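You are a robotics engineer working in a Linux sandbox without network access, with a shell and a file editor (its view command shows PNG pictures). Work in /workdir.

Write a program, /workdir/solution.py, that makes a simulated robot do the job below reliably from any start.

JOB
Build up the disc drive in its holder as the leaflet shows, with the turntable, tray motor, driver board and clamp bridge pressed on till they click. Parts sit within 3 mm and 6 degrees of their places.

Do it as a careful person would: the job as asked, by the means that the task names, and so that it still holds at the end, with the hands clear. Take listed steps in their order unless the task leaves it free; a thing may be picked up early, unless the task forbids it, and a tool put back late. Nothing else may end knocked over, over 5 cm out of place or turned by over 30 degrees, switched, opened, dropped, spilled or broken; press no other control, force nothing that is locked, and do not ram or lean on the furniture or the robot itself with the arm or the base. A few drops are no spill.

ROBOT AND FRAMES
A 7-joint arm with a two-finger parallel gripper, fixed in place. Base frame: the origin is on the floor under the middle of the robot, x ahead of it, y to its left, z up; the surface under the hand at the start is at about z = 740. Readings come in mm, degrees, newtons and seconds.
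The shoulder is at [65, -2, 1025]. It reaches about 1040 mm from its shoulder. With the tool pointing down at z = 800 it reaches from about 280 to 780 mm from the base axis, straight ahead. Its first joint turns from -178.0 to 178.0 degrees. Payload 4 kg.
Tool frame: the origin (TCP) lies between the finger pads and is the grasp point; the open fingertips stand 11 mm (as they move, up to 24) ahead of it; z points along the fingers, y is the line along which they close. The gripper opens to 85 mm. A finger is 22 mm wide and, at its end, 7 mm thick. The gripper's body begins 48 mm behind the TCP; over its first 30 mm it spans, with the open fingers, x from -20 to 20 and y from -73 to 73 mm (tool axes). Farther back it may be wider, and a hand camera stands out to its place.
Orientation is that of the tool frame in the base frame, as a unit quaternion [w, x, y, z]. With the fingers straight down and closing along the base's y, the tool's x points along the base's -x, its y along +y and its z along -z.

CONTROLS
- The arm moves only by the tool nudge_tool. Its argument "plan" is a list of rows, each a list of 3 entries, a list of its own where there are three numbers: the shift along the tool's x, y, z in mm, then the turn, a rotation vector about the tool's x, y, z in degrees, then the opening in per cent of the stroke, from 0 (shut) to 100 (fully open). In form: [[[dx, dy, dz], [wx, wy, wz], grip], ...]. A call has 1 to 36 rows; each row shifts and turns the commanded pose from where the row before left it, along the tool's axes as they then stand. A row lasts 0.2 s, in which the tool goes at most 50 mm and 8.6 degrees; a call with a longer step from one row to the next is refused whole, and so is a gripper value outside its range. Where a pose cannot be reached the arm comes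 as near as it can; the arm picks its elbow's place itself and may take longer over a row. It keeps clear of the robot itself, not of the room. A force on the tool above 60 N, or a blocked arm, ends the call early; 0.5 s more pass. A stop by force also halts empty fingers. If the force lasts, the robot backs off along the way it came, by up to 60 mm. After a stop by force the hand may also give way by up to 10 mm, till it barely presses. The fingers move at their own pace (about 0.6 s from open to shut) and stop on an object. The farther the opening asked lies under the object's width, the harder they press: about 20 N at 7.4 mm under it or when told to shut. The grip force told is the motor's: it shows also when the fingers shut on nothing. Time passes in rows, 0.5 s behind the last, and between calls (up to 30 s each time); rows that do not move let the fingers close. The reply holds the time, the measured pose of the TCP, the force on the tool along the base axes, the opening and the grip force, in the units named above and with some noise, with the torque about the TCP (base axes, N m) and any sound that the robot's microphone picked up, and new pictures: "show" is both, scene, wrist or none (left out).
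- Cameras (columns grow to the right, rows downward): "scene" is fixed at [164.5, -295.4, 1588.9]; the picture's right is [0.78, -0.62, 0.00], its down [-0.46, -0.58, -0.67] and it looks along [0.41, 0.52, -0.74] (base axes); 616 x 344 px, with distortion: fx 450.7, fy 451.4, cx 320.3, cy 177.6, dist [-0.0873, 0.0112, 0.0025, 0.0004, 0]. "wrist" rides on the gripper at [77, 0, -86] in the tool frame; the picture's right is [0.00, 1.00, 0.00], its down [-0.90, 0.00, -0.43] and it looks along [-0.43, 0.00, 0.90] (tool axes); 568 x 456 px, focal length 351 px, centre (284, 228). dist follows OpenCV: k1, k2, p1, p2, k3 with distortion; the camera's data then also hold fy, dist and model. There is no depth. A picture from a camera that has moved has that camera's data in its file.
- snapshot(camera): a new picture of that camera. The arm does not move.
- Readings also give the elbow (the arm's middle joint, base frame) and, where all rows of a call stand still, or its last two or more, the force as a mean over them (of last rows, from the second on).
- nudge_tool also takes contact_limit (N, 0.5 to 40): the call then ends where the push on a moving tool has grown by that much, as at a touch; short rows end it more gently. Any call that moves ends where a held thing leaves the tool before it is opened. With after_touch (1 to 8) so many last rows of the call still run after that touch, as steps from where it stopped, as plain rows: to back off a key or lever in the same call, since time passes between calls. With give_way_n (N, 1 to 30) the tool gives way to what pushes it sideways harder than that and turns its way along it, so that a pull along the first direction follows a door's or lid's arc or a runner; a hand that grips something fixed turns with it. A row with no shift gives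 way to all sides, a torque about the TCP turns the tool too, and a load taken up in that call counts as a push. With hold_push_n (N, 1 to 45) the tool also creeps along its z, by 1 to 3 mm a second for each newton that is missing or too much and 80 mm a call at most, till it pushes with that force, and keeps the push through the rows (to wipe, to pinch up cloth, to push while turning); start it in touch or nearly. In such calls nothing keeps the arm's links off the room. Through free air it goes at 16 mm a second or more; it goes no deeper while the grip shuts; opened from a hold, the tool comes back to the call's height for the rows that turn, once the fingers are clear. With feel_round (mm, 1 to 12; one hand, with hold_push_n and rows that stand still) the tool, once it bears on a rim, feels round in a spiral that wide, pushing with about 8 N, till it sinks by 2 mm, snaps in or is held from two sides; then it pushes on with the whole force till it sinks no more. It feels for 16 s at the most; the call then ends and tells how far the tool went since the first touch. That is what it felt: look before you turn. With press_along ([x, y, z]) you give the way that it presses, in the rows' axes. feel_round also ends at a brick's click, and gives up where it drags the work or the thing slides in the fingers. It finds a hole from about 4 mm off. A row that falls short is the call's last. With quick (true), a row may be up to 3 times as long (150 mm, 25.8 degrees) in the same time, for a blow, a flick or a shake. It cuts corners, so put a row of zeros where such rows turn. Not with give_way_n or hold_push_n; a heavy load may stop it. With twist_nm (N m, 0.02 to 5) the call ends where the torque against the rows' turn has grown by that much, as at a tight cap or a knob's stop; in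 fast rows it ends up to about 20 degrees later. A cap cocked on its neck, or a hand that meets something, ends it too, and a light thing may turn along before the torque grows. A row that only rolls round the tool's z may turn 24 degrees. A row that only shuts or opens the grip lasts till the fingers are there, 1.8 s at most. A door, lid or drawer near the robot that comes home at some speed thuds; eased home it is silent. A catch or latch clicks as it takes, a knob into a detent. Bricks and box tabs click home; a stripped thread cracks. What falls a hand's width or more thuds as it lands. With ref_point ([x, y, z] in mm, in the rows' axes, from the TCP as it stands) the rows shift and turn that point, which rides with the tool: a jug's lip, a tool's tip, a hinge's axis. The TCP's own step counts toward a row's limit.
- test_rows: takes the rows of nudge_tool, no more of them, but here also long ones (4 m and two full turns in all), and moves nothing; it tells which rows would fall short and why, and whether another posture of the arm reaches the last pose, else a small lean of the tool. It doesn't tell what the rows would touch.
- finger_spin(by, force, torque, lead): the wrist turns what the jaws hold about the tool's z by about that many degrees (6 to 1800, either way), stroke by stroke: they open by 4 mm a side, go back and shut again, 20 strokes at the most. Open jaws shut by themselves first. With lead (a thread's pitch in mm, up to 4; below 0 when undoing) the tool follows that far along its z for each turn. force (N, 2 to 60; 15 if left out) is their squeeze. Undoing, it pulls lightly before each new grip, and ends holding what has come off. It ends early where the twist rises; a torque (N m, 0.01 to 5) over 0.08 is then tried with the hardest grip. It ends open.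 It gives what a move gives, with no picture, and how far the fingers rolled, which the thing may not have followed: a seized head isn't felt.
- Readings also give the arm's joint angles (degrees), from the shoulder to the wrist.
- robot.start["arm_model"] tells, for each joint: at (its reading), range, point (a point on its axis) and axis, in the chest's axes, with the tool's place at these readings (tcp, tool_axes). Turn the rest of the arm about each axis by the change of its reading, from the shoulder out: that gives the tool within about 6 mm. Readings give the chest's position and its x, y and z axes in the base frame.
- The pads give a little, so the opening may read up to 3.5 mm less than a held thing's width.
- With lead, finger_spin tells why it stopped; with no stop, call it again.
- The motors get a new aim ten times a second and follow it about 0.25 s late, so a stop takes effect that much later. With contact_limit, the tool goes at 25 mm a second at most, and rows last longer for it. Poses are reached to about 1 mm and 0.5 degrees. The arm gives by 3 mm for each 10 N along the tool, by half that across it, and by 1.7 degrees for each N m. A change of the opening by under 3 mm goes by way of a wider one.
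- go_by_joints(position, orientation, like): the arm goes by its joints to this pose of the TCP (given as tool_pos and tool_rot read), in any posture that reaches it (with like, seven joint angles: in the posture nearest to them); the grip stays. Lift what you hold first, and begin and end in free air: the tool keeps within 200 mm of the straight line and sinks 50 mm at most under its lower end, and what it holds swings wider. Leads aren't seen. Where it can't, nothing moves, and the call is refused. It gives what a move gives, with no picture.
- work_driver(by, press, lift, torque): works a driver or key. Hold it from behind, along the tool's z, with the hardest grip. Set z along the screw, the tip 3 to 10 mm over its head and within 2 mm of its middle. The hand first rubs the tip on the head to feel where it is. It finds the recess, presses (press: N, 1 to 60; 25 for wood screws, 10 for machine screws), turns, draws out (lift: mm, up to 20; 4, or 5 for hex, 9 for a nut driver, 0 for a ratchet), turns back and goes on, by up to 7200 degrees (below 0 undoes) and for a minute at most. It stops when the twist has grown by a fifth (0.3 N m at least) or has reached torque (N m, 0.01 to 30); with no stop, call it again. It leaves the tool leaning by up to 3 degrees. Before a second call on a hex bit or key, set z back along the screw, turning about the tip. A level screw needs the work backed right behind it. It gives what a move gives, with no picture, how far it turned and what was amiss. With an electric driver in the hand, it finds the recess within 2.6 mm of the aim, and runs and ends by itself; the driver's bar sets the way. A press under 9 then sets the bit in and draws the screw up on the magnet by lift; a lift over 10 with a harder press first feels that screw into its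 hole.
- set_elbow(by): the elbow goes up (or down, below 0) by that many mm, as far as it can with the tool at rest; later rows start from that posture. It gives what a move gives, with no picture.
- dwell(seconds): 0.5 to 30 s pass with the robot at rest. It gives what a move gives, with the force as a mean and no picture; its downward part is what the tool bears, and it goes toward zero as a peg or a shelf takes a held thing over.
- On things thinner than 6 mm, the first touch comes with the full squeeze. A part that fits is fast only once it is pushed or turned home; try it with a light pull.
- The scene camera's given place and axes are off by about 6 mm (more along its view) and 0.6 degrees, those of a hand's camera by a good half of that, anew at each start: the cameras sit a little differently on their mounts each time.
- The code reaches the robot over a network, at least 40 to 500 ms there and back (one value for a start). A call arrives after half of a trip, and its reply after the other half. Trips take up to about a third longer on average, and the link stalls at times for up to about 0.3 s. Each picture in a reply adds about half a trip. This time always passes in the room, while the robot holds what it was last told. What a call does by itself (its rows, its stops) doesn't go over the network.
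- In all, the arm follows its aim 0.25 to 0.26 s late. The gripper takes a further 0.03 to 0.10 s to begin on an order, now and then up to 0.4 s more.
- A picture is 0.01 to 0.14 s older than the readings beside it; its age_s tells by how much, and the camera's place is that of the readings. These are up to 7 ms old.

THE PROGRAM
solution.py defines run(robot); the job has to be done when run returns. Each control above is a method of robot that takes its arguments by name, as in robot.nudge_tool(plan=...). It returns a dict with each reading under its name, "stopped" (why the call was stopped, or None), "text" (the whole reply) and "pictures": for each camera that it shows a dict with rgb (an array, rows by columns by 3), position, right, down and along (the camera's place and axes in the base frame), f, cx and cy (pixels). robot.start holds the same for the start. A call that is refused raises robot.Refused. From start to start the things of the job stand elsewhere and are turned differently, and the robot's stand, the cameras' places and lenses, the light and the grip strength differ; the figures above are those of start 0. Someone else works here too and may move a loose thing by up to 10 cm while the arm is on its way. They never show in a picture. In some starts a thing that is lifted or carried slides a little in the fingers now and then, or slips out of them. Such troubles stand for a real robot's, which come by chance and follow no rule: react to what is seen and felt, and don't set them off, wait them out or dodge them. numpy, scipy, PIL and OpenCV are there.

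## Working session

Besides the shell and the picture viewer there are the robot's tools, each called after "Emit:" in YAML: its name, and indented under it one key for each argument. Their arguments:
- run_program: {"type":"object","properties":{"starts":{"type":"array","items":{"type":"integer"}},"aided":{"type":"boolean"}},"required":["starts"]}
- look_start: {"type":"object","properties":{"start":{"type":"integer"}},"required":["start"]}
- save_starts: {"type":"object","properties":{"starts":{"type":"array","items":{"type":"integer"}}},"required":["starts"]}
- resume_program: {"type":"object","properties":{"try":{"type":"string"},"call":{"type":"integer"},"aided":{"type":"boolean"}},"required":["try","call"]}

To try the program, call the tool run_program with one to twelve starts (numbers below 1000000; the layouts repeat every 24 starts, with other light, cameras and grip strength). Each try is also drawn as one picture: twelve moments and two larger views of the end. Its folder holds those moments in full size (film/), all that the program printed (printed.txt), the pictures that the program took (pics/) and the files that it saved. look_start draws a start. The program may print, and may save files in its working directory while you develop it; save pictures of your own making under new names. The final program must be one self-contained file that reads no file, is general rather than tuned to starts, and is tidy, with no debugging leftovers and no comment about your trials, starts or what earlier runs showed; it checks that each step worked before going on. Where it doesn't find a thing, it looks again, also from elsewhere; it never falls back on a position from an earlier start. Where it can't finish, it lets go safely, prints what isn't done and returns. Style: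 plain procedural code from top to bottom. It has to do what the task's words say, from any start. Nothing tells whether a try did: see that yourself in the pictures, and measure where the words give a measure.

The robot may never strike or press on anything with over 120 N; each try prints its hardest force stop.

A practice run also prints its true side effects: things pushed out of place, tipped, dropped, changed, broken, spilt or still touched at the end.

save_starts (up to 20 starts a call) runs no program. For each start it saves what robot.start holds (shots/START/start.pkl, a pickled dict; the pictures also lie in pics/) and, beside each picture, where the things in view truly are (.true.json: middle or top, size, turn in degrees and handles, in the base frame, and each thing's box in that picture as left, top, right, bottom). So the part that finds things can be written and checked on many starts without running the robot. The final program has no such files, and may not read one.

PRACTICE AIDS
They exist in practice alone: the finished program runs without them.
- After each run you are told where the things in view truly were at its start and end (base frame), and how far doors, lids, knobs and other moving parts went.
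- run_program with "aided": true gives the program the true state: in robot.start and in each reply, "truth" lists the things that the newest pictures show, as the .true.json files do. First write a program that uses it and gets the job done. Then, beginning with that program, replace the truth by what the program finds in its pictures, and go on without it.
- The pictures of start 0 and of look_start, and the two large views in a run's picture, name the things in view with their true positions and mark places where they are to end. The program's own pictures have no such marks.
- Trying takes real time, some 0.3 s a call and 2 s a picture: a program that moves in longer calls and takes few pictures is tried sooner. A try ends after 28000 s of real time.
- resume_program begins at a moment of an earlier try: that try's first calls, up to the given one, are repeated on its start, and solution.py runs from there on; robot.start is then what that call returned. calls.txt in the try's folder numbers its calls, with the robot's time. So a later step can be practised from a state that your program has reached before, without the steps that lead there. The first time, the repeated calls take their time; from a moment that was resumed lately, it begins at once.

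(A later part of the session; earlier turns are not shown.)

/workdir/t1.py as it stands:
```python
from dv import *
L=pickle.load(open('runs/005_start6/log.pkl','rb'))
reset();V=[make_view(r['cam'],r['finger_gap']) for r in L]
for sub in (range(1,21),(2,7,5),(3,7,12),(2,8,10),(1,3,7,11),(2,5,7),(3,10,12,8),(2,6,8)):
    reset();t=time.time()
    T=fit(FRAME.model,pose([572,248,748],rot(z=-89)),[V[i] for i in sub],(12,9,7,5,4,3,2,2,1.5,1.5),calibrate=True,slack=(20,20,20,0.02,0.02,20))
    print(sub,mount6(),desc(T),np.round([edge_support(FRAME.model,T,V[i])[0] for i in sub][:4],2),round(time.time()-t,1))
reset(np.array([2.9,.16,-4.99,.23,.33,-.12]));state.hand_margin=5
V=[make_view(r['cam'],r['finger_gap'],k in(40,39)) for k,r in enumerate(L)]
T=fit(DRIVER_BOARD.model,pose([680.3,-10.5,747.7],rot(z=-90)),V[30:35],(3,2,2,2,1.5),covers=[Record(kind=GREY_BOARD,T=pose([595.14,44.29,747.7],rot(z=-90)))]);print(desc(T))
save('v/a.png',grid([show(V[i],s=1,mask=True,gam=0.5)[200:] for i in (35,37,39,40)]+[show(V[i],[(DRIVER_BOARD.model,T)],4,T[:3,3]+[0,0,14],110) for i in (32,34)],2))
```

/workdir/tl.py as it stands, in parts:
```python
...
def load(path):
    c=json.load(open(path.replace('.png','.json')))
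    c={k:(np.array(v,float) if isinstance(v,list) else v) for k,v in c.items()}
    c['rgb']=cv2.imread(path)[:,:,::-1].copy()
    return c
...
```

View /workdir/v/a.png

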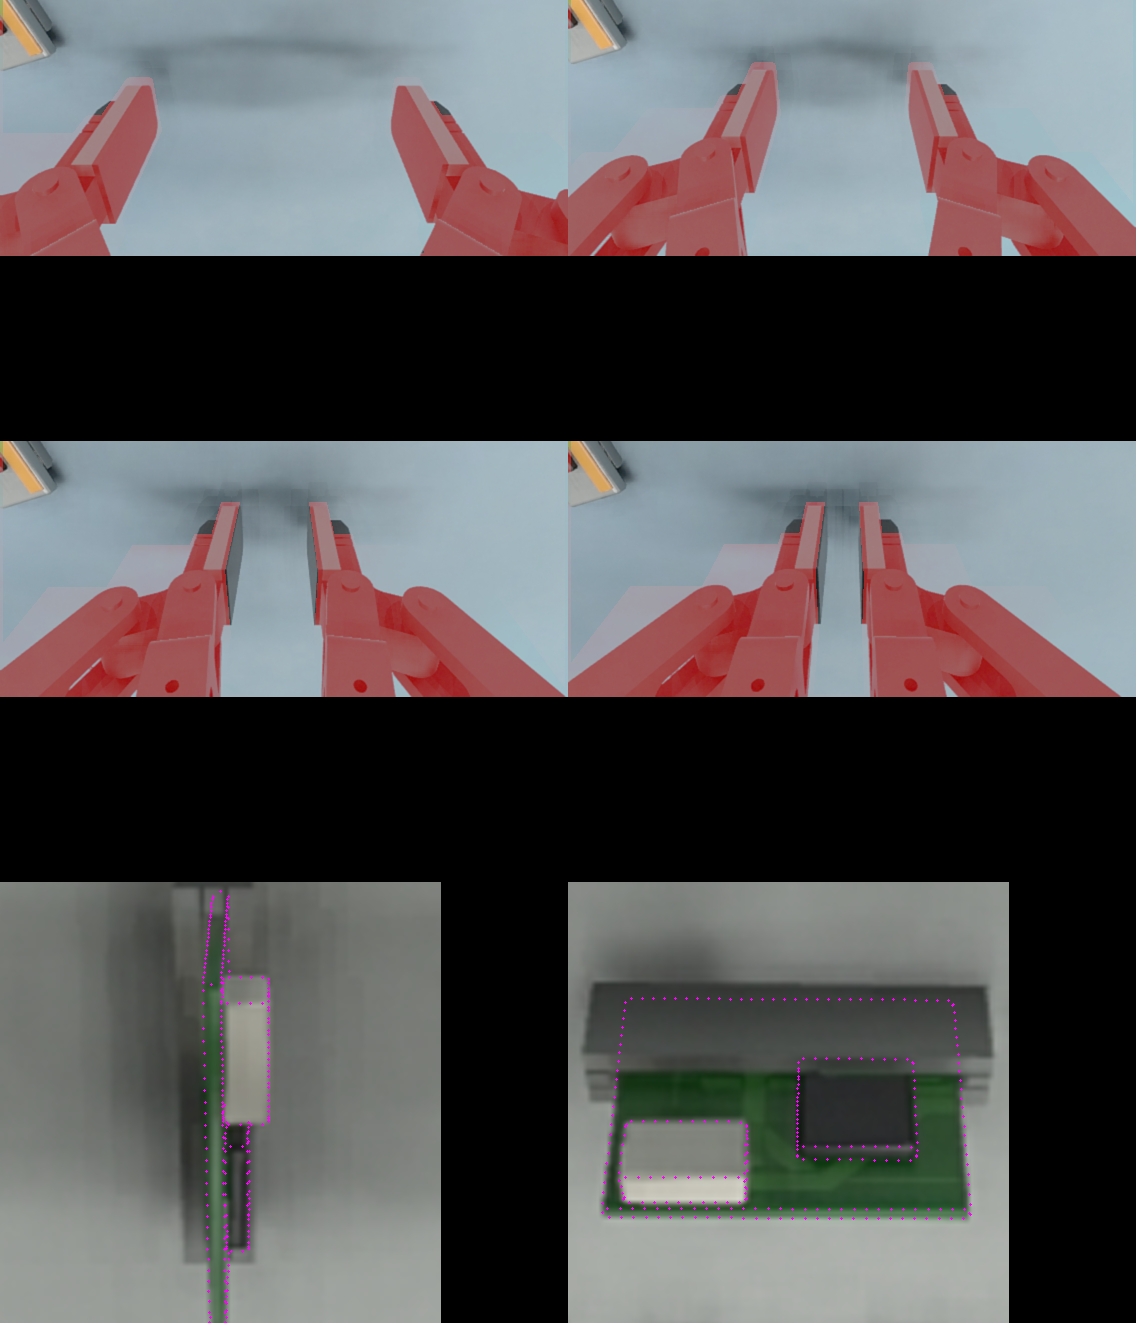

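```bash
cd /workdir; ls; ls src old runs v | head -150; wc -l src/*.py lib.py dv.py t1.py
```

```text
dev.py
dv.py
eng.py
lib.py
m_big.py
m_big2.py
m_frame.py
m_parts.py
mk.sh
old
pics
runs
shots
solution.py
src
start0
t1.py
tl.py
v
old:
ba.py
e1.py
e2.py
e3.py
e4.py
e5.py

runs:
002_start1
003_start0
004_start0
005_start6
006_start6
007_start6
008_start6

src:
1_geometry.py
2_models.py
3_fit.py

v:
a.png
b.png
c.png
d.png
frame.pkl
  158 src/1_geometry.py
  144 src/2_models.py
  137 src/3_fit.py
   59 lib.py
   19 dv.py
   11 t1.py
  528 total
```

```bash
cd /workdir; cat src/1_geometry.py src/2_models.py
```

```text
"""Builds up the disc drive in its holder, in the order of the leaflet.

Every part is described by a few boxes and cylinders. These models are fitted to the edges in the
hand camera's pictures: to find the parts, to see how one sits in the fingers, and to check it in
its seat. Lengths are in mm, angles in degrees, poses are 4 x 4 matrices in the base frame.
"""
from types import SimpleNamespace as Record

import cv2
import numpy as np
from scipy.spatial.transform import Rotation

inv = np.linalg.inv
norm = np.linalg.norm


# ---------------------------------------------------------------- geometry

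def rot(x=0.0, y=0.0, z=0.0):
    """Rotation matrix of a rotation vector."""
    return cv2.Rodrigues(np.radians([x, y, z]))[0]


def rotvec(R):
    return Rotation.from_matrix(R).as_rotvec(degrees=True)


def pose(p=(0, 0, 0), R=np.eye(3)):
    T = np.eye(4)
    T[:3, :3], T[:3, 3] = R, p
    return T


def apply(T, points):
    return np.asarray(points, float) @ T[:3, :3].T + T[:3, 3]


def shifted(T, by):
    return pose(by) @ T


def unit(v):
    return v / np.maximum(norm(v, axis=-1, keepdims=True), 1e-9)


def wrap(angle):
    return (angle + 180) % 360 - 180


def heading(v):
    return np.degrees(np.arctan2(v[1], v[0]))


def angle_between(a, b):
    return np.degrees(np.arccos(np.clip(unit(a) @ unit(b), -1, 1)))


def turn_onto(a, b):
    """The smallest rotation vector that takes direction a to direction b."""
    return unit(np.cross(a, b)) * angle_between(a, b)


UP = np.array([0.0, 0.0, 1.0])
DOWNWARD = rot(x=180)


# ---------------------------------------------------------------- models of boxes and cylinders

def box(x, y, size_x, size_y, z0, z1, colour=None):
    return Record(form='box', low=np.array([x - size_x / 2, y - size_y / 2, z0]),
                  high=np.array([x + size_x / 2, y + size_y / 2, z1]), colour=colour)


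def cylinder(x, y, radius, z0, z1, colour=None, top_radius=None):
    return Record(form='cylinder', x=x, y=y, z0=z0, z1=z1, r0=radius, r1=top_radius or radius, colour=colour)


def disc(x, y, radius, z, colour=None):
    """A round hole or mark in a level face."""
    return cylinder(x, y, radius, z - 0.02, z + 0.02, colour)


def patch(x, y, size_x, size_y, z, colour=None):
    """A square hole or mark in a level face."""
    return box(x, y, size_x, size_y, z - 0.02, z + 0.02, colour)


def make_model(shapes, step):
    """Points along the shapes' edges, `step` apart, and the shapes as arrays for ray casting."""
    points, tangents, flanks = [], [], []
    boxes = [s for s in shapes if s.form == 'box']
    cylinders = [s for s in shapes if s.form == 'cylinder']
    for s in boxes:
        size = s.high - s.low
        for axis in np.flatnonzero(size > 0.1):
            n = max(1, round(size[axis] / step))
            along = np.outer((np.arange(n) + 0.5) / n, np.eye(3)[axis])
            for corner in np.ndindex(2, 2, 2):
                if corner[axis] == 0 and (corner[2] or size[2] > 0.1):
                    points.append(s.low + (along + corner) * size)
                    tangents.append(np.tile(np.eye(3)[axis], (n, 1)))
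    for s in cylinders:
        height = s.z1 - s.z0
        for z, r in [(s.z1, s.r1), (s.z0, s.r0)][:2 if height > 0.1 else 1]:
            a = np.linspace(0, 2 * np.pi, max(8, round(2 * np.pi * r / step)), endpoint=False)
            points.append(np.c_[s.x + r * np.cos(a), s.y + r * np.sin(a), z + 0 * a])
            tangents.append(np.c_[-np.sin(a), np.cos(a), 0 * a])
        n = round(height / step)
        for t in (np.arange(n) + 0.5) / max(n, 1):
            flanks.append((s.x, s.y, s.z0 + t * height, s.r0 + t * (s.r1 - s.r0), (s.r1 - s.r0) / height))
    points = np.vstack(points)
    low, high = points.min(0), points.max(0)
    return Record(points=points, tangents=np.vstack(tangents), flanks=np.reshape(flanks, (-1, 5)),
                  boxes=np.reshape([(s.low, s.high) for s in boxes], (-1, 2, 3)),
                  cylinders=np.reshape([(s.x, s.y, s.z0, s.z1, min(s.r0, s.r1)) for s in cylinders], (-1, 5)),
                  colours=[s.colour for s in boxes + cylinders], middle=(low + high) / 2,
                  corners=low + np.array(list(np.ndindex(2, 2, 2))) * (high - low))


def cast(model, origins, directions, shrink=0.0):
    """For each ray and shape: how far along the ray the shape begins (inf if it is missed)."""
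    o, d = np.broadcast_arrays(origins, np.where(abs(directions) < 1e-7, 1e-7, directions))
    o, d = o[:, None], d[:, None]
    a, b = (model.boxes[:, 0] + shrink - o) / d, (model.boxes[:, 1] - shrink - o) / d
    enter, leave = np.minimum(a, b).max(2), np.maximum(a, b).min(2)
    leave[:, (model.boxes[:, 1] - model.boxes[:, 0]).min(1) < 2 * shrink] = -1
    x, y, z0, z1, r = model.cylinders.T
    a, b = (z0 + shrink - o[..., 2]) / d[..., 2], (z1 - shrink - o[..., 2]) / d[..., 2]
    dx, dy, ox, oy = d[..., 0], d[..., 1], o[..., 0] - x, o[..., 1] - y
    square = dx ** 2 + dy ** 2
    nearest = -(ox * dx + oy * dy) / square
    spare = (r - shrink) ** 2 - (ox * dy - oy * dx) ** 2 / square
    half = np.sqrt(np.maximum(spare, 0) / square)
    enter = np.c_[enter, np.maximum(np.minimum(a, b), nearest - half)]
    leave = np.c_[leave, np.where(z1 - z0 < 2 * shrink, -1, np.minimum(np.maximum(a, b), nearest + half))]
    return np.where((enter < leave) & (leave > 0), np.maximum(enter, 0), np.inf)


def blocked(model, points, eye, shrink=0.12):
    """Which points the model hides from an eye (all in the model's frame)."""
    return (cast(model, points, eye - points, shrink) < 1).any(1)


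def outline(model, eye):
    """The model's edge points and tangents, with its cylinders' contours as seen from an eye."""
    centre, radius, slope = model.flanks[:, :3], model.flanks[:, 3:4], model.flanks[:, 4:]
    to_eye = eye - centre
    cosine = (radius + slope * to_eye[:, 2:])[:, 0] / np.maximum(np.hypot(to_eye[:, 0], to_eye[:, 1]), 1e-6)
    real = abs(cosine) < 0.97
    points, tangents = [model.points], [model.tangents]
    for side in (1, -1):
        a = np.arctan2(to_eye[:, 1], to_eye[:, 0]) + side * np.arccos(np.clip(cosine, -1, 1))
        outward = np.c_[np.cos(a), np.sin(a), 0 * a]
        points.append((centre + outward * radius)[real])
        tangents.append((outward * slope + UP)[real])
    return np.vstack(points), np.vstack(tangents)


# ---------------------------------------------------------------- the things of the job
# Each thing's z points up and its y away from the drive's gear end, as it sits in the drive.

SIDES = (-1, 1)


def pin(x, y, radius, z0, z1):
    return [cylinder(x, y, radius, z0, z1 - 2), cylinder(x, y, radius, z1 - 2, z1, top_radius=radius / 2)]


def frame_shapes():
    """The drive frame in its holder; z = 0 is the frame's floor."""
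    shapes = [box(0, 0, 163, 185, -8, -2.9), box(-47, -58, 7.2, 41.5, 0, 8.1, 'white'), disc(-19.25, -58, 13.2, 2.3)]
    shapes += pin(3, -58, 1.9, 0, 21.1) + pin(30, -58, 2.35, 0, 14.1)
    for a in SIDES:
        shapes += [box(a * 60.6, 0, 2.8, 168, 0, 9, 'black'), box(0, a * 82.6, 124, 2.8, 0, 9, 'black'),
                   box(a * 54, -4, 9.7, 13.9, 0, 38.9, 'black'),
                   box(a * 66.6, 0, 5.6, 24, -2.9, 6.1, 'white'), box(0, a * 88.6, 16, 5.6, -2.9, 6.1, 'white')]
        shapes += pin(a * 54, -4, 2.4, 38.9, 46.9) + pin(a * 38, -20, 2.4, 0, 20.1) + pin(a * 38, 68, 2.4, 0, 20.1)
        for b in SIDES:
            shapes += [box(a * 66.6, b * 77.9, 5.6, 27, -2.9, 6.1, 'white'), disc(a * 75.9, b * 54.4, 4, -2.2),
                       box(a * 54.4, b * 88.6, 16, 5.6, -2.9, 6.1, 'white')]
    return shapes


def deck_shapes():
    shapes = [box(0, 0, 92.2, 104.1, 0, 2, 'metal'), patch(0, 20, 21.8, 41.8, 2),
              cylinder(0, -28, 13, 2, 11, 'olive'), cylinder(0, -28, 1.9, 11, 18)]
    for a in SIDES:
        shapes += [disc(a * 38, b * 44, 3, 2) for b in SIDES]
        shapes += [box(a * 17, y, 9.9, 7.6, 2, 10.8, 'black') for y in (-8, 48)]
    return shapes


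def bridge_shapes():
    shapes = [box(0, 0, 122.3, 34.1, 0, 3, 'metal'), disc(0, 0, 8.5, 3)]
    for a in SIDES:
        shapes += [disc(a * 54, 0, 2.7, 3), patch(a * 32, 0, 17.9, 9.8, 3), box(0, a * 16.3, 92, 1.5, 3, 8.7, 'metal')]
    return shapes


def damper_shapes(colour):
    return [cylinder(0, 0, 7.3, 0, 10.9, colour), disc(0, 0, 2.65, 10.9), disc(0, 0, 2.65, 0)]


def kind(name, shapes, step, holds=(), turns=(0,), reversible=False):
    """A kind of thing. turns: turns about its z that leave it the same; reversible: either end up."""
    return Record(name=name, model=make_model(shapes, step), holds=holds, turns=turns, reversible=reversible)


def hold(at, width, depths, angles, pitch=0):
    """A way to grip: the point between the pads, the width there, how far the fingertips go past that
    point, the headings of the tool's x in the thing's frame, and the tool's pitch to the thing's z."""
    return Record(at=np.array(at, float), width=width, depths=depths, angles=angles, pitch=pitch)


ROUND = tuple(range(0, 360, 10))
ALONG_X, ALONG_Y = (90, 270), (0, 180)

FRAME = kind('drive frame', frame_shapes(), 3.0)
GREY_BOARD = kind('grey parts board', [box(0, 0, 188, 238, -8, 0, 'grey'), cylinder(0, -35, 1.7, 0, 13.5),
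                                       box(55, 85, 7.7, 43, 0, 10.6)]
                  + [box(x, y, 5.7, 12, 0, 10) for x in (-68.3, -22.3) for y in (68.3, 102.3)], 3.0)
DARK_BOARD = kind('dark parts board', [box(0, 0, 149, 239, -8, 0, 'black')]
                  + [box(a * 44, 64, 7.8, 37.5, 0, 9.8) for a in SIDES]
                  + [box(a * 26, -50, 7.8, 90, 0, 9.8) for a in SIDES], 4.0)

DAMPER_HOLDS = [hold((0, 0, 5.45), 14.6, (4, 2.5, 1), ROUND)]
ORANGE_DAMPER = kind('orange damper', damper_shapes('orange'), 1.0, DAMPER_HOLDS, ROUND, True)
BLUE_DAMPER = kind('blue damper', damper_shapes('blue'), 1.0, DAMPER_HOLDS, ROUND, True)
DECK = kind('motor deck', deck_shapes(), 2.0, [hold((0, -28, 6.5), 26, (3.3, 2.3), ROUND)])
ROD = kind('guide rod', [cylinder(0, 0, 2, 0, 60, 'metal')], 1.2,
           [hold((0, 0, 30), 4, (1.6, 1.1), ROUND, 90)], ROUND, True)
SLED = kind('laser sled', [box(0, 0, 29.4, 21.5, 0, 5.9, 'metal'), box(0, 0, 45.8, 21.6, 5.9, 11.6, 'metal'),
                           box(0, -2.5, 17.4, 13.4, 11.6, 14.9, 'black'), patch(0, 8, 40.3, 5.8, 11.6, 'orange'),
                           disc(0, -3.5, 3, 14.9, 'blue')], 1.3,
            [hold((0, 0, 8.7), 21.6, (5, 3), ALONG_Y), hold((0, 0, 8.7), 45.8, (2.3,), ALONG_X)])
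TURNTABLE = kind('turntable', [cylinder(0, 0, 14.6, 0, 7.6, 'black'), disc(0, 0, 11.5, 7.6, 'black'),
                               cylinder(0, 0, 7.5, 7.6, 11.7, 'grey', 5.5)], 1.3,
                 [hold((0, 0, 3.8), 29.2, (2.6, 1.4), ROUND)], ROUND)
LARGE_GEAR = kind('large gear', [cylinder(0, 0, 20, 0, 7, 'white'), cylinder(0, 0, 6.8, 7, 11.8, 'white'),
                                 disc(0, 0, 2.75, 11.8), disc(0, 0, 2.75, 0)], 1.3,
                  [hold((0, 0, 9.4), 13.6, (1.6,), ROUND), hold((0, 0, 3.5), 38, (2.3, 1.2), ROUND)], ROUND)
TRAY_MOTOR = kind('tray motor', [cylinder(0, 0, 11.9, 0, 11, 'olive'), cylinder(0, 0, 4.85, 13.3, 19.1, 'yellow')],
                  1.1, [hold((0, 0, 5.5), 23.8, (2, 0.5), ROUND)], ROUND)
DOUBLE_GEAR = kind('double gear', [cylinder(0, 0, 6.9, 0, 13, 'yellow'), cylinder(0, 0, 18, 13, 19.1, 'yellow'),
                                   disc(0, 0, 2.1, 19.1), disc(0, 0, 2.1, 0)], 1.3,
                   [hold((0, 0, 16), 34, (4, 2.5), ROUND)], ROUND)
DRIVER_BOARD = kind('driver board', [box(0, 0, 1.6, 36.2, 0, 28, 'green'), box(2.9, 10, 4.2, 12, 20.5, 27.3, 'white'),
                                     box(1.9, -7, 2.2, 12, 10.5, 22, 'black')], 1.2,
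                    [hold((0, 0, 21), 36, (6,), ALONG_Y)])
BRIDGE = kind('clamp bridge', bridge_shapes(), 2.0, [hold((0, 0, 4.3), 34, (5.5, 4), ALONG_Y)], (0, 180))
CLAMPER = kind('disc clamper', [cylinder(0, 0, 7.3, 0, 5, 'white'), cylinder(0, 0, 13, 5, 18.1, 'white'),
                                cylinder(0, 0, 13, 18.1, 19.1, 'white', 12), disc(0, 0, 8, 19.1, 'metal')], 1.2,
               [hold((0, 0, 12), 26, (5, 3), ROUND)], ROUND)


def step(thing, seat, entry, clicks=False):
    """A step of the leaflet: the seat in the frame, and how far over the seat the part first engages."""
    return Record(kind=thing, seat=seat, entry=entry, clicks=clicks)


STEPS = [step(BLUE_DAMPER, pose((-38, 68, 0)), 20), step(BLUE_DAMPER, pose((38, 68, 0)), 20),
         step(ORANGE_DAMPER, pose((-38, -20, 0)), 20), step(ORANGE_DAMPER, pose((38, -20, 0)), 20),
         step(DECK, pose((0, 24, 11)), 9),
         step(ROD, pose((-17, 14, 19), rot(x=-90)), 5), step(ROD, pose((17, 14, 19), rot(x=-90)), 5),
         step(SLED, pose((0, 44, 15)), 6),
         step(TURNTABLE, pose((0, -4, 23)), 6, True),
         step(LARGE_GEAR, pose((30, -58, 0)), 14), step(TRAY_MOTOR, pose((-19.25, -58, 0)), 2.5, True),
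         step(DOUBLE_GEAR, pose((3, -58, 0)), 21),
         step(DRIVER_BOARD, pose((-47, -58, 0)), 8, True),
         step(BRIDGE, pose((0, -4, 39)), 8, True),
         step(CLAMPER, pose((0, -4, 37)), 5)]


# ---------------------------------------------------------------- the hand

STROKE = 85.0
PAD_THICKNESS = 6.7
CAMERA_IN_TOOL = pose((77, 0, -86), rot(y=-25.5) @ rot(z=90))


def fingertip(gap):
    """How far the fingertips stand ahead of the TCP at this opening."""
    return float(np.interp(gap, [0, 12, 25, 38, 51, 68, 85], [24.1, 24.2, 23.9, 22.8, 20.8, 16.6, 11]))


def finger_shapes(gap, inner_gap=None):
    """Pads and links at an opening; with inner_gap, the pads sweep on to that one."""
    inner_gap = gap if inner_gap is None else inner_gap
    tip, outer = fingertip(gap), gap / 2 + PAD_THICKNESS
    shapes = []
    for a in SIDES:
        shapes += [box(0, a * (outer + inner_gap / 2) / 2, 22, outer - inner_gap / 2, tip - 37.5, fingertip(inner_gap)),
                   box(0, a * (outer + 3.5), 16, 7, tip - 37.5, tip - 16),
                   box(0, a * (gap / 2 + 13), 36, 25, tip - 70, tip - 35),
                   box(0, a * (gap / 4 + 36), 26, 28, -70, tip - 46)]
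    return shapes


BODY_SHAPES = [box(0, 0, 40, 146, -78, -48), box(0, 0, 150, 100, -200, -78), box(77, 0, 48, 48, -125, -68),
               box(0, 0, 100, 100, -360, -200)]
```

```bash
cd /workdir; cat src/3_fit.py; cat lib.py; cat dv.py; cat t1.py; cat tl.py; cat mk.sh
```

```text
# ---------------------------------------------------------------- fitting models to pictures

state = Record()


def camera_pose(view):
    return shifted(view.given, -state.offset) @ state.mount


def pixels(view, points):
    """Where points given in the camera's frame appear."""
    return view.centre + view.focal * points[..., :2] / np.maximum(points[..., 2:], 1)


def project(view, points):
    return pixels(view, apply(inv(camera_pose(view)), points))


def rays(view, uv):
    """Directions in the base frame of the rays through pixels."""
    flat = (np.asarray(uv, float) - view.centre) / view.focal
    return np.concatenate([flat, np.ones_like(flat[..., :1])], -1) @ camera_pose(view)[:3, :3].T


def on_level(view, uv, z):
    """The points at height z that pixels show."""
    eye, d = camera_pose(view)[:3, 3], rays(view, uv)
    return eye + d * (z - eye[2]) / np.minimum(d[..., 2:], -0.05)


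def sample(image, uv, border=cv2.BORDER_REPLICATE):
    uv = uv.astype(np.float32)
    return cv2.remap(image, uv[..., 0], uv[..., 1], cv2.INTER_LINEAR, borderMode=border)


def is_clear(view, uv):
    """Which pixels lie inside the picture and are not covered by the hand."""
    height, width = view.clear.shape
    ij = np.clip(np.round(uv), 0, [width - 1, height - 1]).astype(int)
    return view.clear[ij[..., 1], ij[..., 0]] > 0


def make_view(picture, gap, holding=False):
    """A picture of the hand camera, with a mask of what the fingers leave in sight."""
    u, _, vt = np.linalg.svd(np.array([picture['right'], picture['down'], picture['along']]).T)
    view = Record(given=pose(picture['position'], u @ vt), focal=picture['f'], gap=gap,
                  centre=np.array([picture['cx'], picture['cy']]) - 0.5,
                  image=cv2.GaussianBlur(picture['rgb'].astype(np.float32), (0, 0), 0.6))
    view.clear = np.pad(np.ones(np.subtract(view.image.shape[:2], 6), np.uint8), 3)
    to_camera = inv(CAMERA_IN_TOOL @ state.mount)
    for s in finger_shapes(gap + 1.0 * holding):
        corners = s.low + np.array(list(np.ndindex(2, 2, 2))) * (s.high - s.low)
        if holding and s.high[2] > fingertip(gap) - 1:
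            corners[:, 0] = s.high[0]
        hull = cv2.convexHull(np.round(pixels(view, apply(to_camera, corners))).astype(np.int32))
        cv2.fillConvexPoly(view.clear, hull, 0)
        cv2.polylines(view.clear, [hull], True, 0, 1 if holding else state.hand_margin)
    return view


def visible_edges(model, T, view, covers=()):
    """The edge points that a view shows: in the camera's frame, as pixels, and their normals in the picture."""
    camera = camera_pose(view)
    M = inv(camera) @ T
    eye = inv(M)[:3, 3]
    points, tangents = outline(model, eye)
    seen = apply(M, points)
    uv = pixels(view, seen)
    along = pixels(view, seen + 0.1 * tangents @ M[:3, :3].T) - uv
    i = np.flatnonzero(is_clear(view, uv) & (seen[:, 2] > 20) & (norm(along, axis=1) * seen[:, 2] > 0.03 * view.focal))
    i = i[~blocked(model, points[i], eye)]
    for thing in covers:
        back = inv(thing.T)
        i = i[~blocked(thing.kind.model, apply(back @ T, points[i]), apply(back, camera[:3, 3]), 0.4)]
    along = unit(along[i])
    return seen[i], uv[i], np.c_[-along[:, 1], along[:, 0]]


def find_edges(view, uv, normals, reach):
    """Looks along each normal for a strong, near edge: its distance in pixels and its weight (0 to 1)."""
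    s = np.arange(-np.ceil(reach) - 1, np.ceil(reach) + 1.01, 0.5)
    line = uv[:, None] + s[:, None] * normals[:, None]
    across = np.c_[normals[:, 1], -normals[:, 0]][:, None]
    profile = sum(sample(view.image, line + k * across) for k in (-1, 0, 1)) / 3
    slope = norm(profile[:, 2:] - profile[:, :-2], axis=2)
    contrast = slope / np.sqrt(profile[:, 1:-1].mean(2) + 10)
    weight = contrast ** 2 / (contrast ** 2 + 0.36)
    peak = (slope[:, 1:-1] >= slope[:, :-2]) & (slope[:, 1:-1] > slope[:, 2:])
    merit = peak * (weight * np.sqrt(np.minimum(contrast, 4)))[:, 1:-1] * np.exp(-(s[2:-2] / reach) ** 2)
    row, j = np.arange(len(uv)), merit.argmax(1)
    a, b, c = slope[row, j], slope[row, j + 1], slope[row, j + 2]
    found = peak[row, j]
    distance = s[j + 2] + 0.25 * (a - c) / np.minimum(a - 2 * b + c, -1e-6)
    return np.where(found, distance, reach), found * weight[row, j + 1]


def fit(model, T, views, reaches, slack=(20, 20, 20, 40, 40, 40), axes=None, covers=(), calibrate=False):
    """Moves a model until its edges lie on those in the views; gives the new pose.

    reaches: how many pixels to search in each round. slack: how far the pose may be off, as shifts along
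    and turns about the axes of the pose `axes`. With calibrate, the camera's mount is fitted as well.
    """
    axes = pose(apply(T, model.middle)) if axes is None else axes
    stiffness = np.r_[1 / np.square(slack), np.full(6, 0.02 if calibrate else 1e12)]
    moved = np.zeros(12)
    degree = np.pi / 180
    for reach in reaches:
        A, b = np.diag(stiffness), -stiffness * moved
        for view in views:
            seen, uv, normals = visible_edges(model, T, view, covers)
            if len(seen) < 6:
                continue
            distance, weight = find_edges(view, uv, normals, reach)
            weight = weight / (1 + (distance / max(reach / 2.5, 0.6)) ** 2) ** 2
            pull = view.focal / seen[:, 2:] * np.c_[normals, -(normals * seen[:, :2]).sum(1) / seen[:, 2]]
            M = inv(axes) @ camera_pose(view)
            turned = pull @ M[:3, :3].T
            J = np.c_[turned, degree * np.cross(apply(M, seen), turned), -pull, -degree * np.cross(seen, pull)]
            A += J.T @ (J * weight[:, None])
            b += J.T @ (weight * distance)
        change = np.linalg.solve(A, b)
        moved += change
        T = axes @ pose(change[:3], rot(*change[3:6])) @ inv(axes) @ T
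        if calibrate:
            state.mount = state.mount @ pose(change[6:9], rot(*change[9:]))
    return T


def edge_support(model, T, view, covers=()):
    """The share of the model's edges that a view confirms, and how many edge points it shows."""
    _, uv, normals = visible_edges(model, T, view, covers)
    if len(uv) < 6:
        return 0.0, 0
    distance, weight = find_edges(view, uv, normals, 1.5)
    return float(np.mean(weight * np.exp(-0.5 * (distance / 0.8) ** 2))), len(uv)


import time, pickle
import numpy as np
from scipy.spatial.transform import Rotation as Rot
import cv2
def quat_R(q): return Rot.from_quat([q[1],q[2],q[3],q[0]]).as_matrix()
def rot(v): return Rot.from_rotvec(v,degrees=True).as_matrix()
def Rz(d): return rot([0,0,d])
FLIP=np.diag([1.,-1,-1])
def wrap(a): return (a+180)%360-180
def azim(p): return np.degrees(np.arctan2(p[1],p[0]-60))
def tool_R(psi,pitch=0,roll=0): return Rz(psi)@rot([0,-pitch,0])@rot([roll,0,0])@FLIP   # pitch>0: camera side up
def split(R):
    z=R[:,2]; ax=np.cross([0,0,-1.],z); s=np.linalg.norm(ax)
    lean=ax/max(s,1e-9)*np.degrees(np.arctan2(s,-z[2]))
    x=rot(-lean)@R[:,0]
    return np.degrees(np.arctan2(x[1],x[0])),lean
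class A: pass
def init(robot):
    A.robot=robot; A.g=100; A.log=[]; note(robot.start)
def note(r):
    A.last=r; A.p=np.array(r['tool_pos'],float); A.R=quat_R(r['tool_rot'])
    if r.get('pictures') and 'wrist' in r['pictures']:
        A.log.append({k:v for k,v in r.items() if k!='pictures'}); A.log[-1]['cam']=r['pictures']['wrist']
    return r
def rows_to(p,R,g,step=45):
    psi0,l0=split(A.R); psi1,l1=split(R)
    j7=A.last['joint angles'][6]
    w0=A.p-310*A.R[:,2]; w1=p-310*R[:,2]
    d=wrap(psi1-azim(w1))-(j7+wrap(psi0-azim(w0)-j7))+azim(w1)-azim(w0)
    n=int(max(1,np.ceil(np.linalg.norm(p-A.p)/step),np.ceil((abs(d)+np.linalg.norm(l1-l0))/8.3)))
    rows=[];Rc=A.R
    for i in range(1,n+1):
        Rn=rot(l0+(l1-l0)*i/n)@Rz(psi0+d*i/n)@FLIP
        rows.append([(Rc.T@((p-A.p)/n)).tolist(),Rot.from_matrix(Rc.T@Rn).as_rotvec(degrees=True).tolist(),float(g)])
        Rc=Rn
    return rows
def move(p,R=None,g=None,show=None,step=45,still=0,**kw):
    p=np.array(p,float); R=A.R if R is None else R; g=A.g if g is None else g; A.g=g
    rows=rows_to(p,R,g,step)+[[[0,0,0],[0,0,0],g]]*still
    while rows:
        k=dict(kw)
        if len(rows)<=36 and show: k['show']=show
        r=note(A.robot.nudge_tool(plan=rows[:36],**k)); rows=rows[36:]
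        if r['stopped'] or 'out of reach' in r['text']:
            print('SHORT',r['stopped'],[l for l in r['text'].split('\n') if 'reach' in l]); break
    return r
CAMP=np.array([77,0,-86.]); CAMA=np.array([-0.4284,0,0.9036])
def look(target,dist,psi=0,pitch=0,roll=0,g=None):
    R=tool_R(psi,pitch,roll)
    p=np.array(target,float)-R@(CAMA*dist+CAMP)
    return move(p,R,g=g,show='wrist',still=2)
def dump(): pickle.dump(A.log,open('log.pkl','wb'))
def upright():
    j=A.last['joint angles']; w=A.p-310*A.R[:,2]; a=azim(w); psi,_=split(A.R)
    q=Rot.from_matrix(A.R).as_quat()
    if abs(j[2])<15: return
    try: note(A.robot.go_by_joints(position=A.p.tolist(),orientation=[q[3],q[0],q[1],q[2]],like=[a,j[1],0,j[3],0,j[5],wrap(psi-a)]))
    except A.robot.Refused as e: print('refused',e)
    print(j,'->',A.last['joint angles'],A.last['time'])
"""dev helpers: loads src/*.py into this namespace"""
import glob,pickle,json,time,sys,os
from tl import grid,save
for _f in sorted(glob.glob('/workdir/src/[0-9]*.py')): exec(compile(open(_f).read(),_f,'exec'))
np.set_printoptions(precision=2,suppress=True,linewidth=160)
def reset(h=None):
    state.offset=np.zeros(3); state.mount=np.eye(4) if h is None else pose(h[:3],rot(*h[3:])); state.hand_margin=12
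def mount6(): return np.r_[state.mount[:3,3],rotvec(state.mount[:3,:3])]
def desc(T): return '(%.2f %.2f %.2f yaw %.1f tilt %.1f)'%(*T[:3,3],heading(T[:3,0]),angle_between(T[:3,2],UP))
def show(view,items=(),s=3,at=None,size=120,gam=0.7,mask=False):
    im=(255*(view.image/255.)**gam).astype(np.uint8)
    if mask: im[view.clear==0,0]=160
    im=cv2.resize(im,None,fx=s,fy=s,interpolation=cv2.INTER_CUBIC)
    for k,(m,T) in enumerate(items):
        for u in visible_edges(m,T,view)[1]: cv2.circle(im,tuple(np.round((u+0.5)*s-0.5).astype(int)),1 if s>2.5 else 0,[(255,0,255),(0,255,0),(255,255,0)][k%3] if len(items)<4 else (255,0,255),-1)
    if at is not None:
        c=(project(view,at)+0.5)*s
        im=cv2.getRectSubPix(im,(int(size*s)//2*2+1,int(size*s)//2*2+1),(float(round(c[0])),float(round(c[1]))))
    return im
from dv import *
L=pickle.load(open('runs/005_start6/log.pkl','rb'))
reset();V=[make_view(r['cam'],r['finger_gap']) for r in L]
for sub in (range(1,21),(2,7,5),(3,7,12),(2,8,10),(1,3,7,11),(2,5,7),(3,10,12,8),(2,6,8)):
    reset();t=time.time()
    T=fit(FRAME.model,pose([572,248,748],rot(z=-89)),[V[i] for i in sub],(12,9,7,5,4,3,2,2,1.5,1.5),calibrate=True,slack=(20,20,20,0.02,0.02,20))
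    print(sub,mount6(),desc(T),np.round([edge_support(FRAME.model,T,V[i])[0] for i in sub][:4],2),round(time.time()-t,1))
reset(np.array([2.9,.16,-4.99,.23,.33,-.12]));state.hand_margin=5
V=[make_view(r['cam'],r['finger_gap'],k in(40,39)) for k,r in enumerate(L)]
T=fit(DRIVER_BOARD.model,pose([680.3,-10.5,747.7],rot(z=-90)),V[30:35],(3,2,2,2,1.5),covers=[Record(kind=GREY_BOARD,T=pose([595.14,44.29,747.7],rot(z=-90)))]);print(desc(T))
save('v/a.png',grid([show(V[i],s=1,mask=True,gam=0.5)[200:] for i in (35,37,39,40)]+[show(V[i],[(DRIVER_BOARD.model,T)],4,T[:3,3]+[0,0,14],110) for i in (32,34)],2))
import numpy as np, json, cv2, pickle
def load(path):
    c=json.load(open(path.replace('.png','.json')))
    c={k:(np.array(v,float) if isinstance(v,list) else v) for k,v in c.items()}
    c['rgb']=cv2.imread(path)[:,:,::-1].copy()
    return c
def ray(c,u,v):
    d=c['right']*(u-c['cx'])/c['f']+c['down']*(v-c['cy'])/c['f']+c['along']
    return d/np.linalg.norm(d)
def tri(obs):
    A=np.zeros((3,3));b=np.zeros(3)
    for c,u,v in obs:
        d=ray(c,u,v);M=np.eye(3)-np.outer(d,d);A+=M;b+=M@c['position']
    return np.linalg.solve(A,b)
def onz(c,u,v,z):
    d=ray(c,u,v);return c['position']+d*(z-c['position'][2])/d[2]
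def proj(c,P):
    Q=np.asarray(P,float)-c['position']
    z=Q@c['along']
    return np.stack([c['cx']+c['f']*(Q@c['right'])/z,c['cy']+c['f']*(Q@c['down'])/z],-1)
def save(path,rgb,s=1):
    if s!=1: rgb=cv2.resize(rgb,None,fx=s,fy=s,interpolation=cv2.INTER_CUBIC)
    cv2.imwrite(path,rgb[:,:,::-1] if rgb.ndim==3 else rgb)
def grid(ims,n):
    h=max(i.shape[0] for i in ims);w=max(i.shape[1] for i in ims)
    out=np.zeros((h*((len(ims)+n-1)//n),w*n,3),np.uint8)
    for k,i in enumerate(ims):
        if i.ndim==2: i=np.dstack([i]*3)
        out[(k//n)*h:(k//n)*h+i.shape[0],(k%n)*w:(k%n)*w+i.shape[1]]=i
    return out
def ortho(c,T,x0,x1,y0,y1,s=5,tick=10,gam=0.6):
    """picture of the plane z=0 of pose T (4x4); x right, y up; with ticks"""
    xs=np.arange(x0,x1,1/s);ys=np.arange(y1,y0,-1/s)
    X,Y=np.meshgrid(xs,ys);P=np.stack([X,Y,0*X],-1)@T[:3,:3].T+T[:3,3]
    uv=(proj(c,P)-0.5).astype(np.float32)
    im=cv2.remap(c['rgb'],uv[...,0],uv[...,1],cv2.INTER_CUBIC)
    im=(255*(im/255.)**gam).astype(np.uint8)
    for x in range(int(np.ceil(x0/tick)*tick),int(x1),tick):
        u=int(round((x-x0)*s));cv2.putText(im,str(x),(u-8,12),0,0.4,(255,0,255),1)
        for y in range(int(np.ceil(y0/tick)*tick),int(y1),tick):
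            v=int(round((y1-y)*s));cv2.drawMarker(im,(u,v),(255,0,255),0,5,1)
    for y in range(int(np.ceil(y0/tick)*tick),int(y1),tick): cv2.putText(im,str(y),(0,int((y1-y)*s)+4),0,0.4,(255,0,255),1)
    return im
def pose(p,yaw=0,R=None):
    T=np.eye(4);a=np.radians(yaw);T[:2,:2]=[[np.cos(a),-np.sin(a)],[np.sin(a),np.cos(a)]];T[:3,3]=p
    if R is not None: T[:3,:3]=R
    return T
#!/bin/bash
cat lib.py "$@" > solution.py
```

View /workdir/start0/pics/000_scene.png

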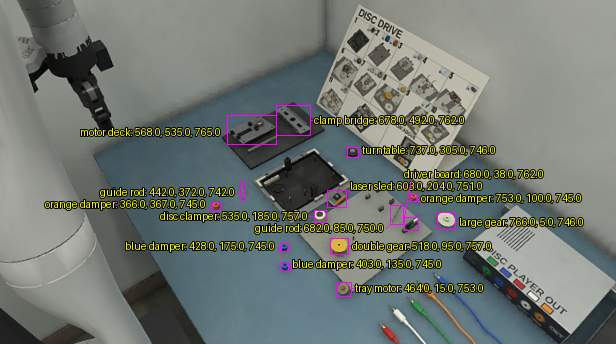

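```bash
cd /workdir; ls shots/12 shots/12/pics; python3 -c "
import json
for i in json.load(open('shots/12/pics/000_scene.true.json')) if isinstance(json.load(open('shots/12/pics/000_scene.true.json')),list) else json.load(open('shots/12/pics/000_scene.true.json')).items(): print(i)
" | cut -c1-2500; ls runs/008_start6 runs/008_start6/film
```

```text
shots/12:
pics
start.pkl

shots/12/pics:
000_scene.json
000_scene.png
000_scene.true.json
000_wrist.json
000_wrist.png
000_wrist.true.json
('time_s', 0.0)
('things', [{'name': 'orange damper', 'centre': [403.0, 167.0, 745.0], 'size': [15.0, 14.0, 11.0], 'yaw': 129.0, 'tilt': 0, 'foot_top_z': [740.0, 751.0], 'box': [212, 194, 219, 202]}, {'name': 'orange damper', 'centre': [431.0, -136.0, 745.0], 'size': [15.0, 14.0, 11.0], 'yaw': 29.0, 'tilt': 0, 'foot_top_z': [740.0, 751.0], 'box': [324, 257, 332, 267]}, {'name': 'blue damper', 'centre': [437.0, 322.0, 745.0], 'size': [15.0, 14.0, 11.0], 'yaw': 115.0, 'tilt': 0, 'foot_top_z': [740.0, 751.0], 'box': [183, 159, 190, 166]}, {'name': 'blue damper', 'centre': [768.0, -84.0, 745.0], 'size': [15.0, 14.0, 11.0], 'yaw': -175.0, 'tilt': 0, 'foot_top_z': [740.0, 751.0], 'box': [401, 164, 408, 172]}, {'name': 'motor deck', 'centre': [574.0, 417.0, 759.0], 'size': [92.0, 104.0, 19.0], 'yaw': -127.0, 'tilt': 8, 'foot_top_z': [740.0, 778.0], 'box': [189, 113, 228, 136]}, {'name': 'guide rod', 'centre': [744.0, -50.0, 742.0], 'size': [4.0, 60.0, 4.0], 'yaw': -157.0, 'tilt': 0, 'foot_top_z': [740.0, 744.0], 'box': [375, 165, 400, 171]}, {'name': 'guide rod', 'centre': [733.0, -187.0, 742.0], 'size': [4.0, 60.0, 4.0], 'yaw': 102.0, 'tilt': 0, 'foot_top_z': [740.0, 744.0], 'box': [429, 187, 440, 204]}, {'name': 'laser sled', 'centre': [422.0, 39.0, 748.0], 'size': [46.0, 22.0, 15.0], 'yaw':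 139.0, 'tilt': 0, 'foot_top_z': [740.0, 755.0], 'box': [249, 213, 272, 227]}, {'name': 'large gear', 'centre': [728.0, 92.0, 746.0], 'size': [39.0, 37.0, 12.0], 'yaw': 71.0, 'tilt': 0, 'foot_top_z': [740.0, 752.0], 'box': [328, 142, 345, 153]}, {'name': 'double gear', 'centre': [638.0, -18.0, 757.0], 'size': [35.0, 33.0, 19.0], 'yaw': 57.0, 'tilt': 0, 'foot_top_z': [748.0, 767.0], 'box': [340, 170, 357, 184]}, {'name': 'disc clamper', 'centre': [655.0, -198.0, 749.0], 'size': [26.0, 26.0, 19.0], 'yaw': 50.0, 'tilt': 0, 'foot_top_z': [740.0, 759.0], 'box': [414, 206, 427, 220]}, {'name': 'turntable', 'centre': [398.0, -222.0, 746.0], 'size': [30.0, 29.0, 12.0], 'yaw': -77.0, 'tilt': 0, 'foot_top_z': [740.0, 751.0], 'box': [343, 291, 360, 307]}, {'name': 'tray motor', 'centre': [497.0, 21.0, 757.0], 'size': [24.0, 24.0, 19.0], 'yaw': -75.0, 'tilt': 0, 'foot_top_z': [748.0, 767.0], 'box': [286, 197, 298, 209]}, {'name': 'driver board', 'centre': [680.0, -112.0, 762.0], 'size': [6.0, 36.0, 28.0], 'yaw': -90.0, 'tilt': 1, 'foot_top_z': [748.0, 776.0], 'box': [388, 177, 400, 191]}, {'name': 'clamp bridge', 'centre': [683.0, 332.0, 762.0], 'size': [122.0, 34.0, 9.0], 'yaw': -85.0, 'tilt': 0, 'foo
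runs/008_start6:
calls.txt
film
film.png
log.pkl
pics
printed.txt
solution.py

runs/008_start6/film:
00_0s.png
01_14s.png
02_35s.png
03_51s.png
04_69s.png
05_91s.png
06_105s.png
07_130s.png
08_149s.png
09_169s.png
10_206s.png
11_227s.png
```

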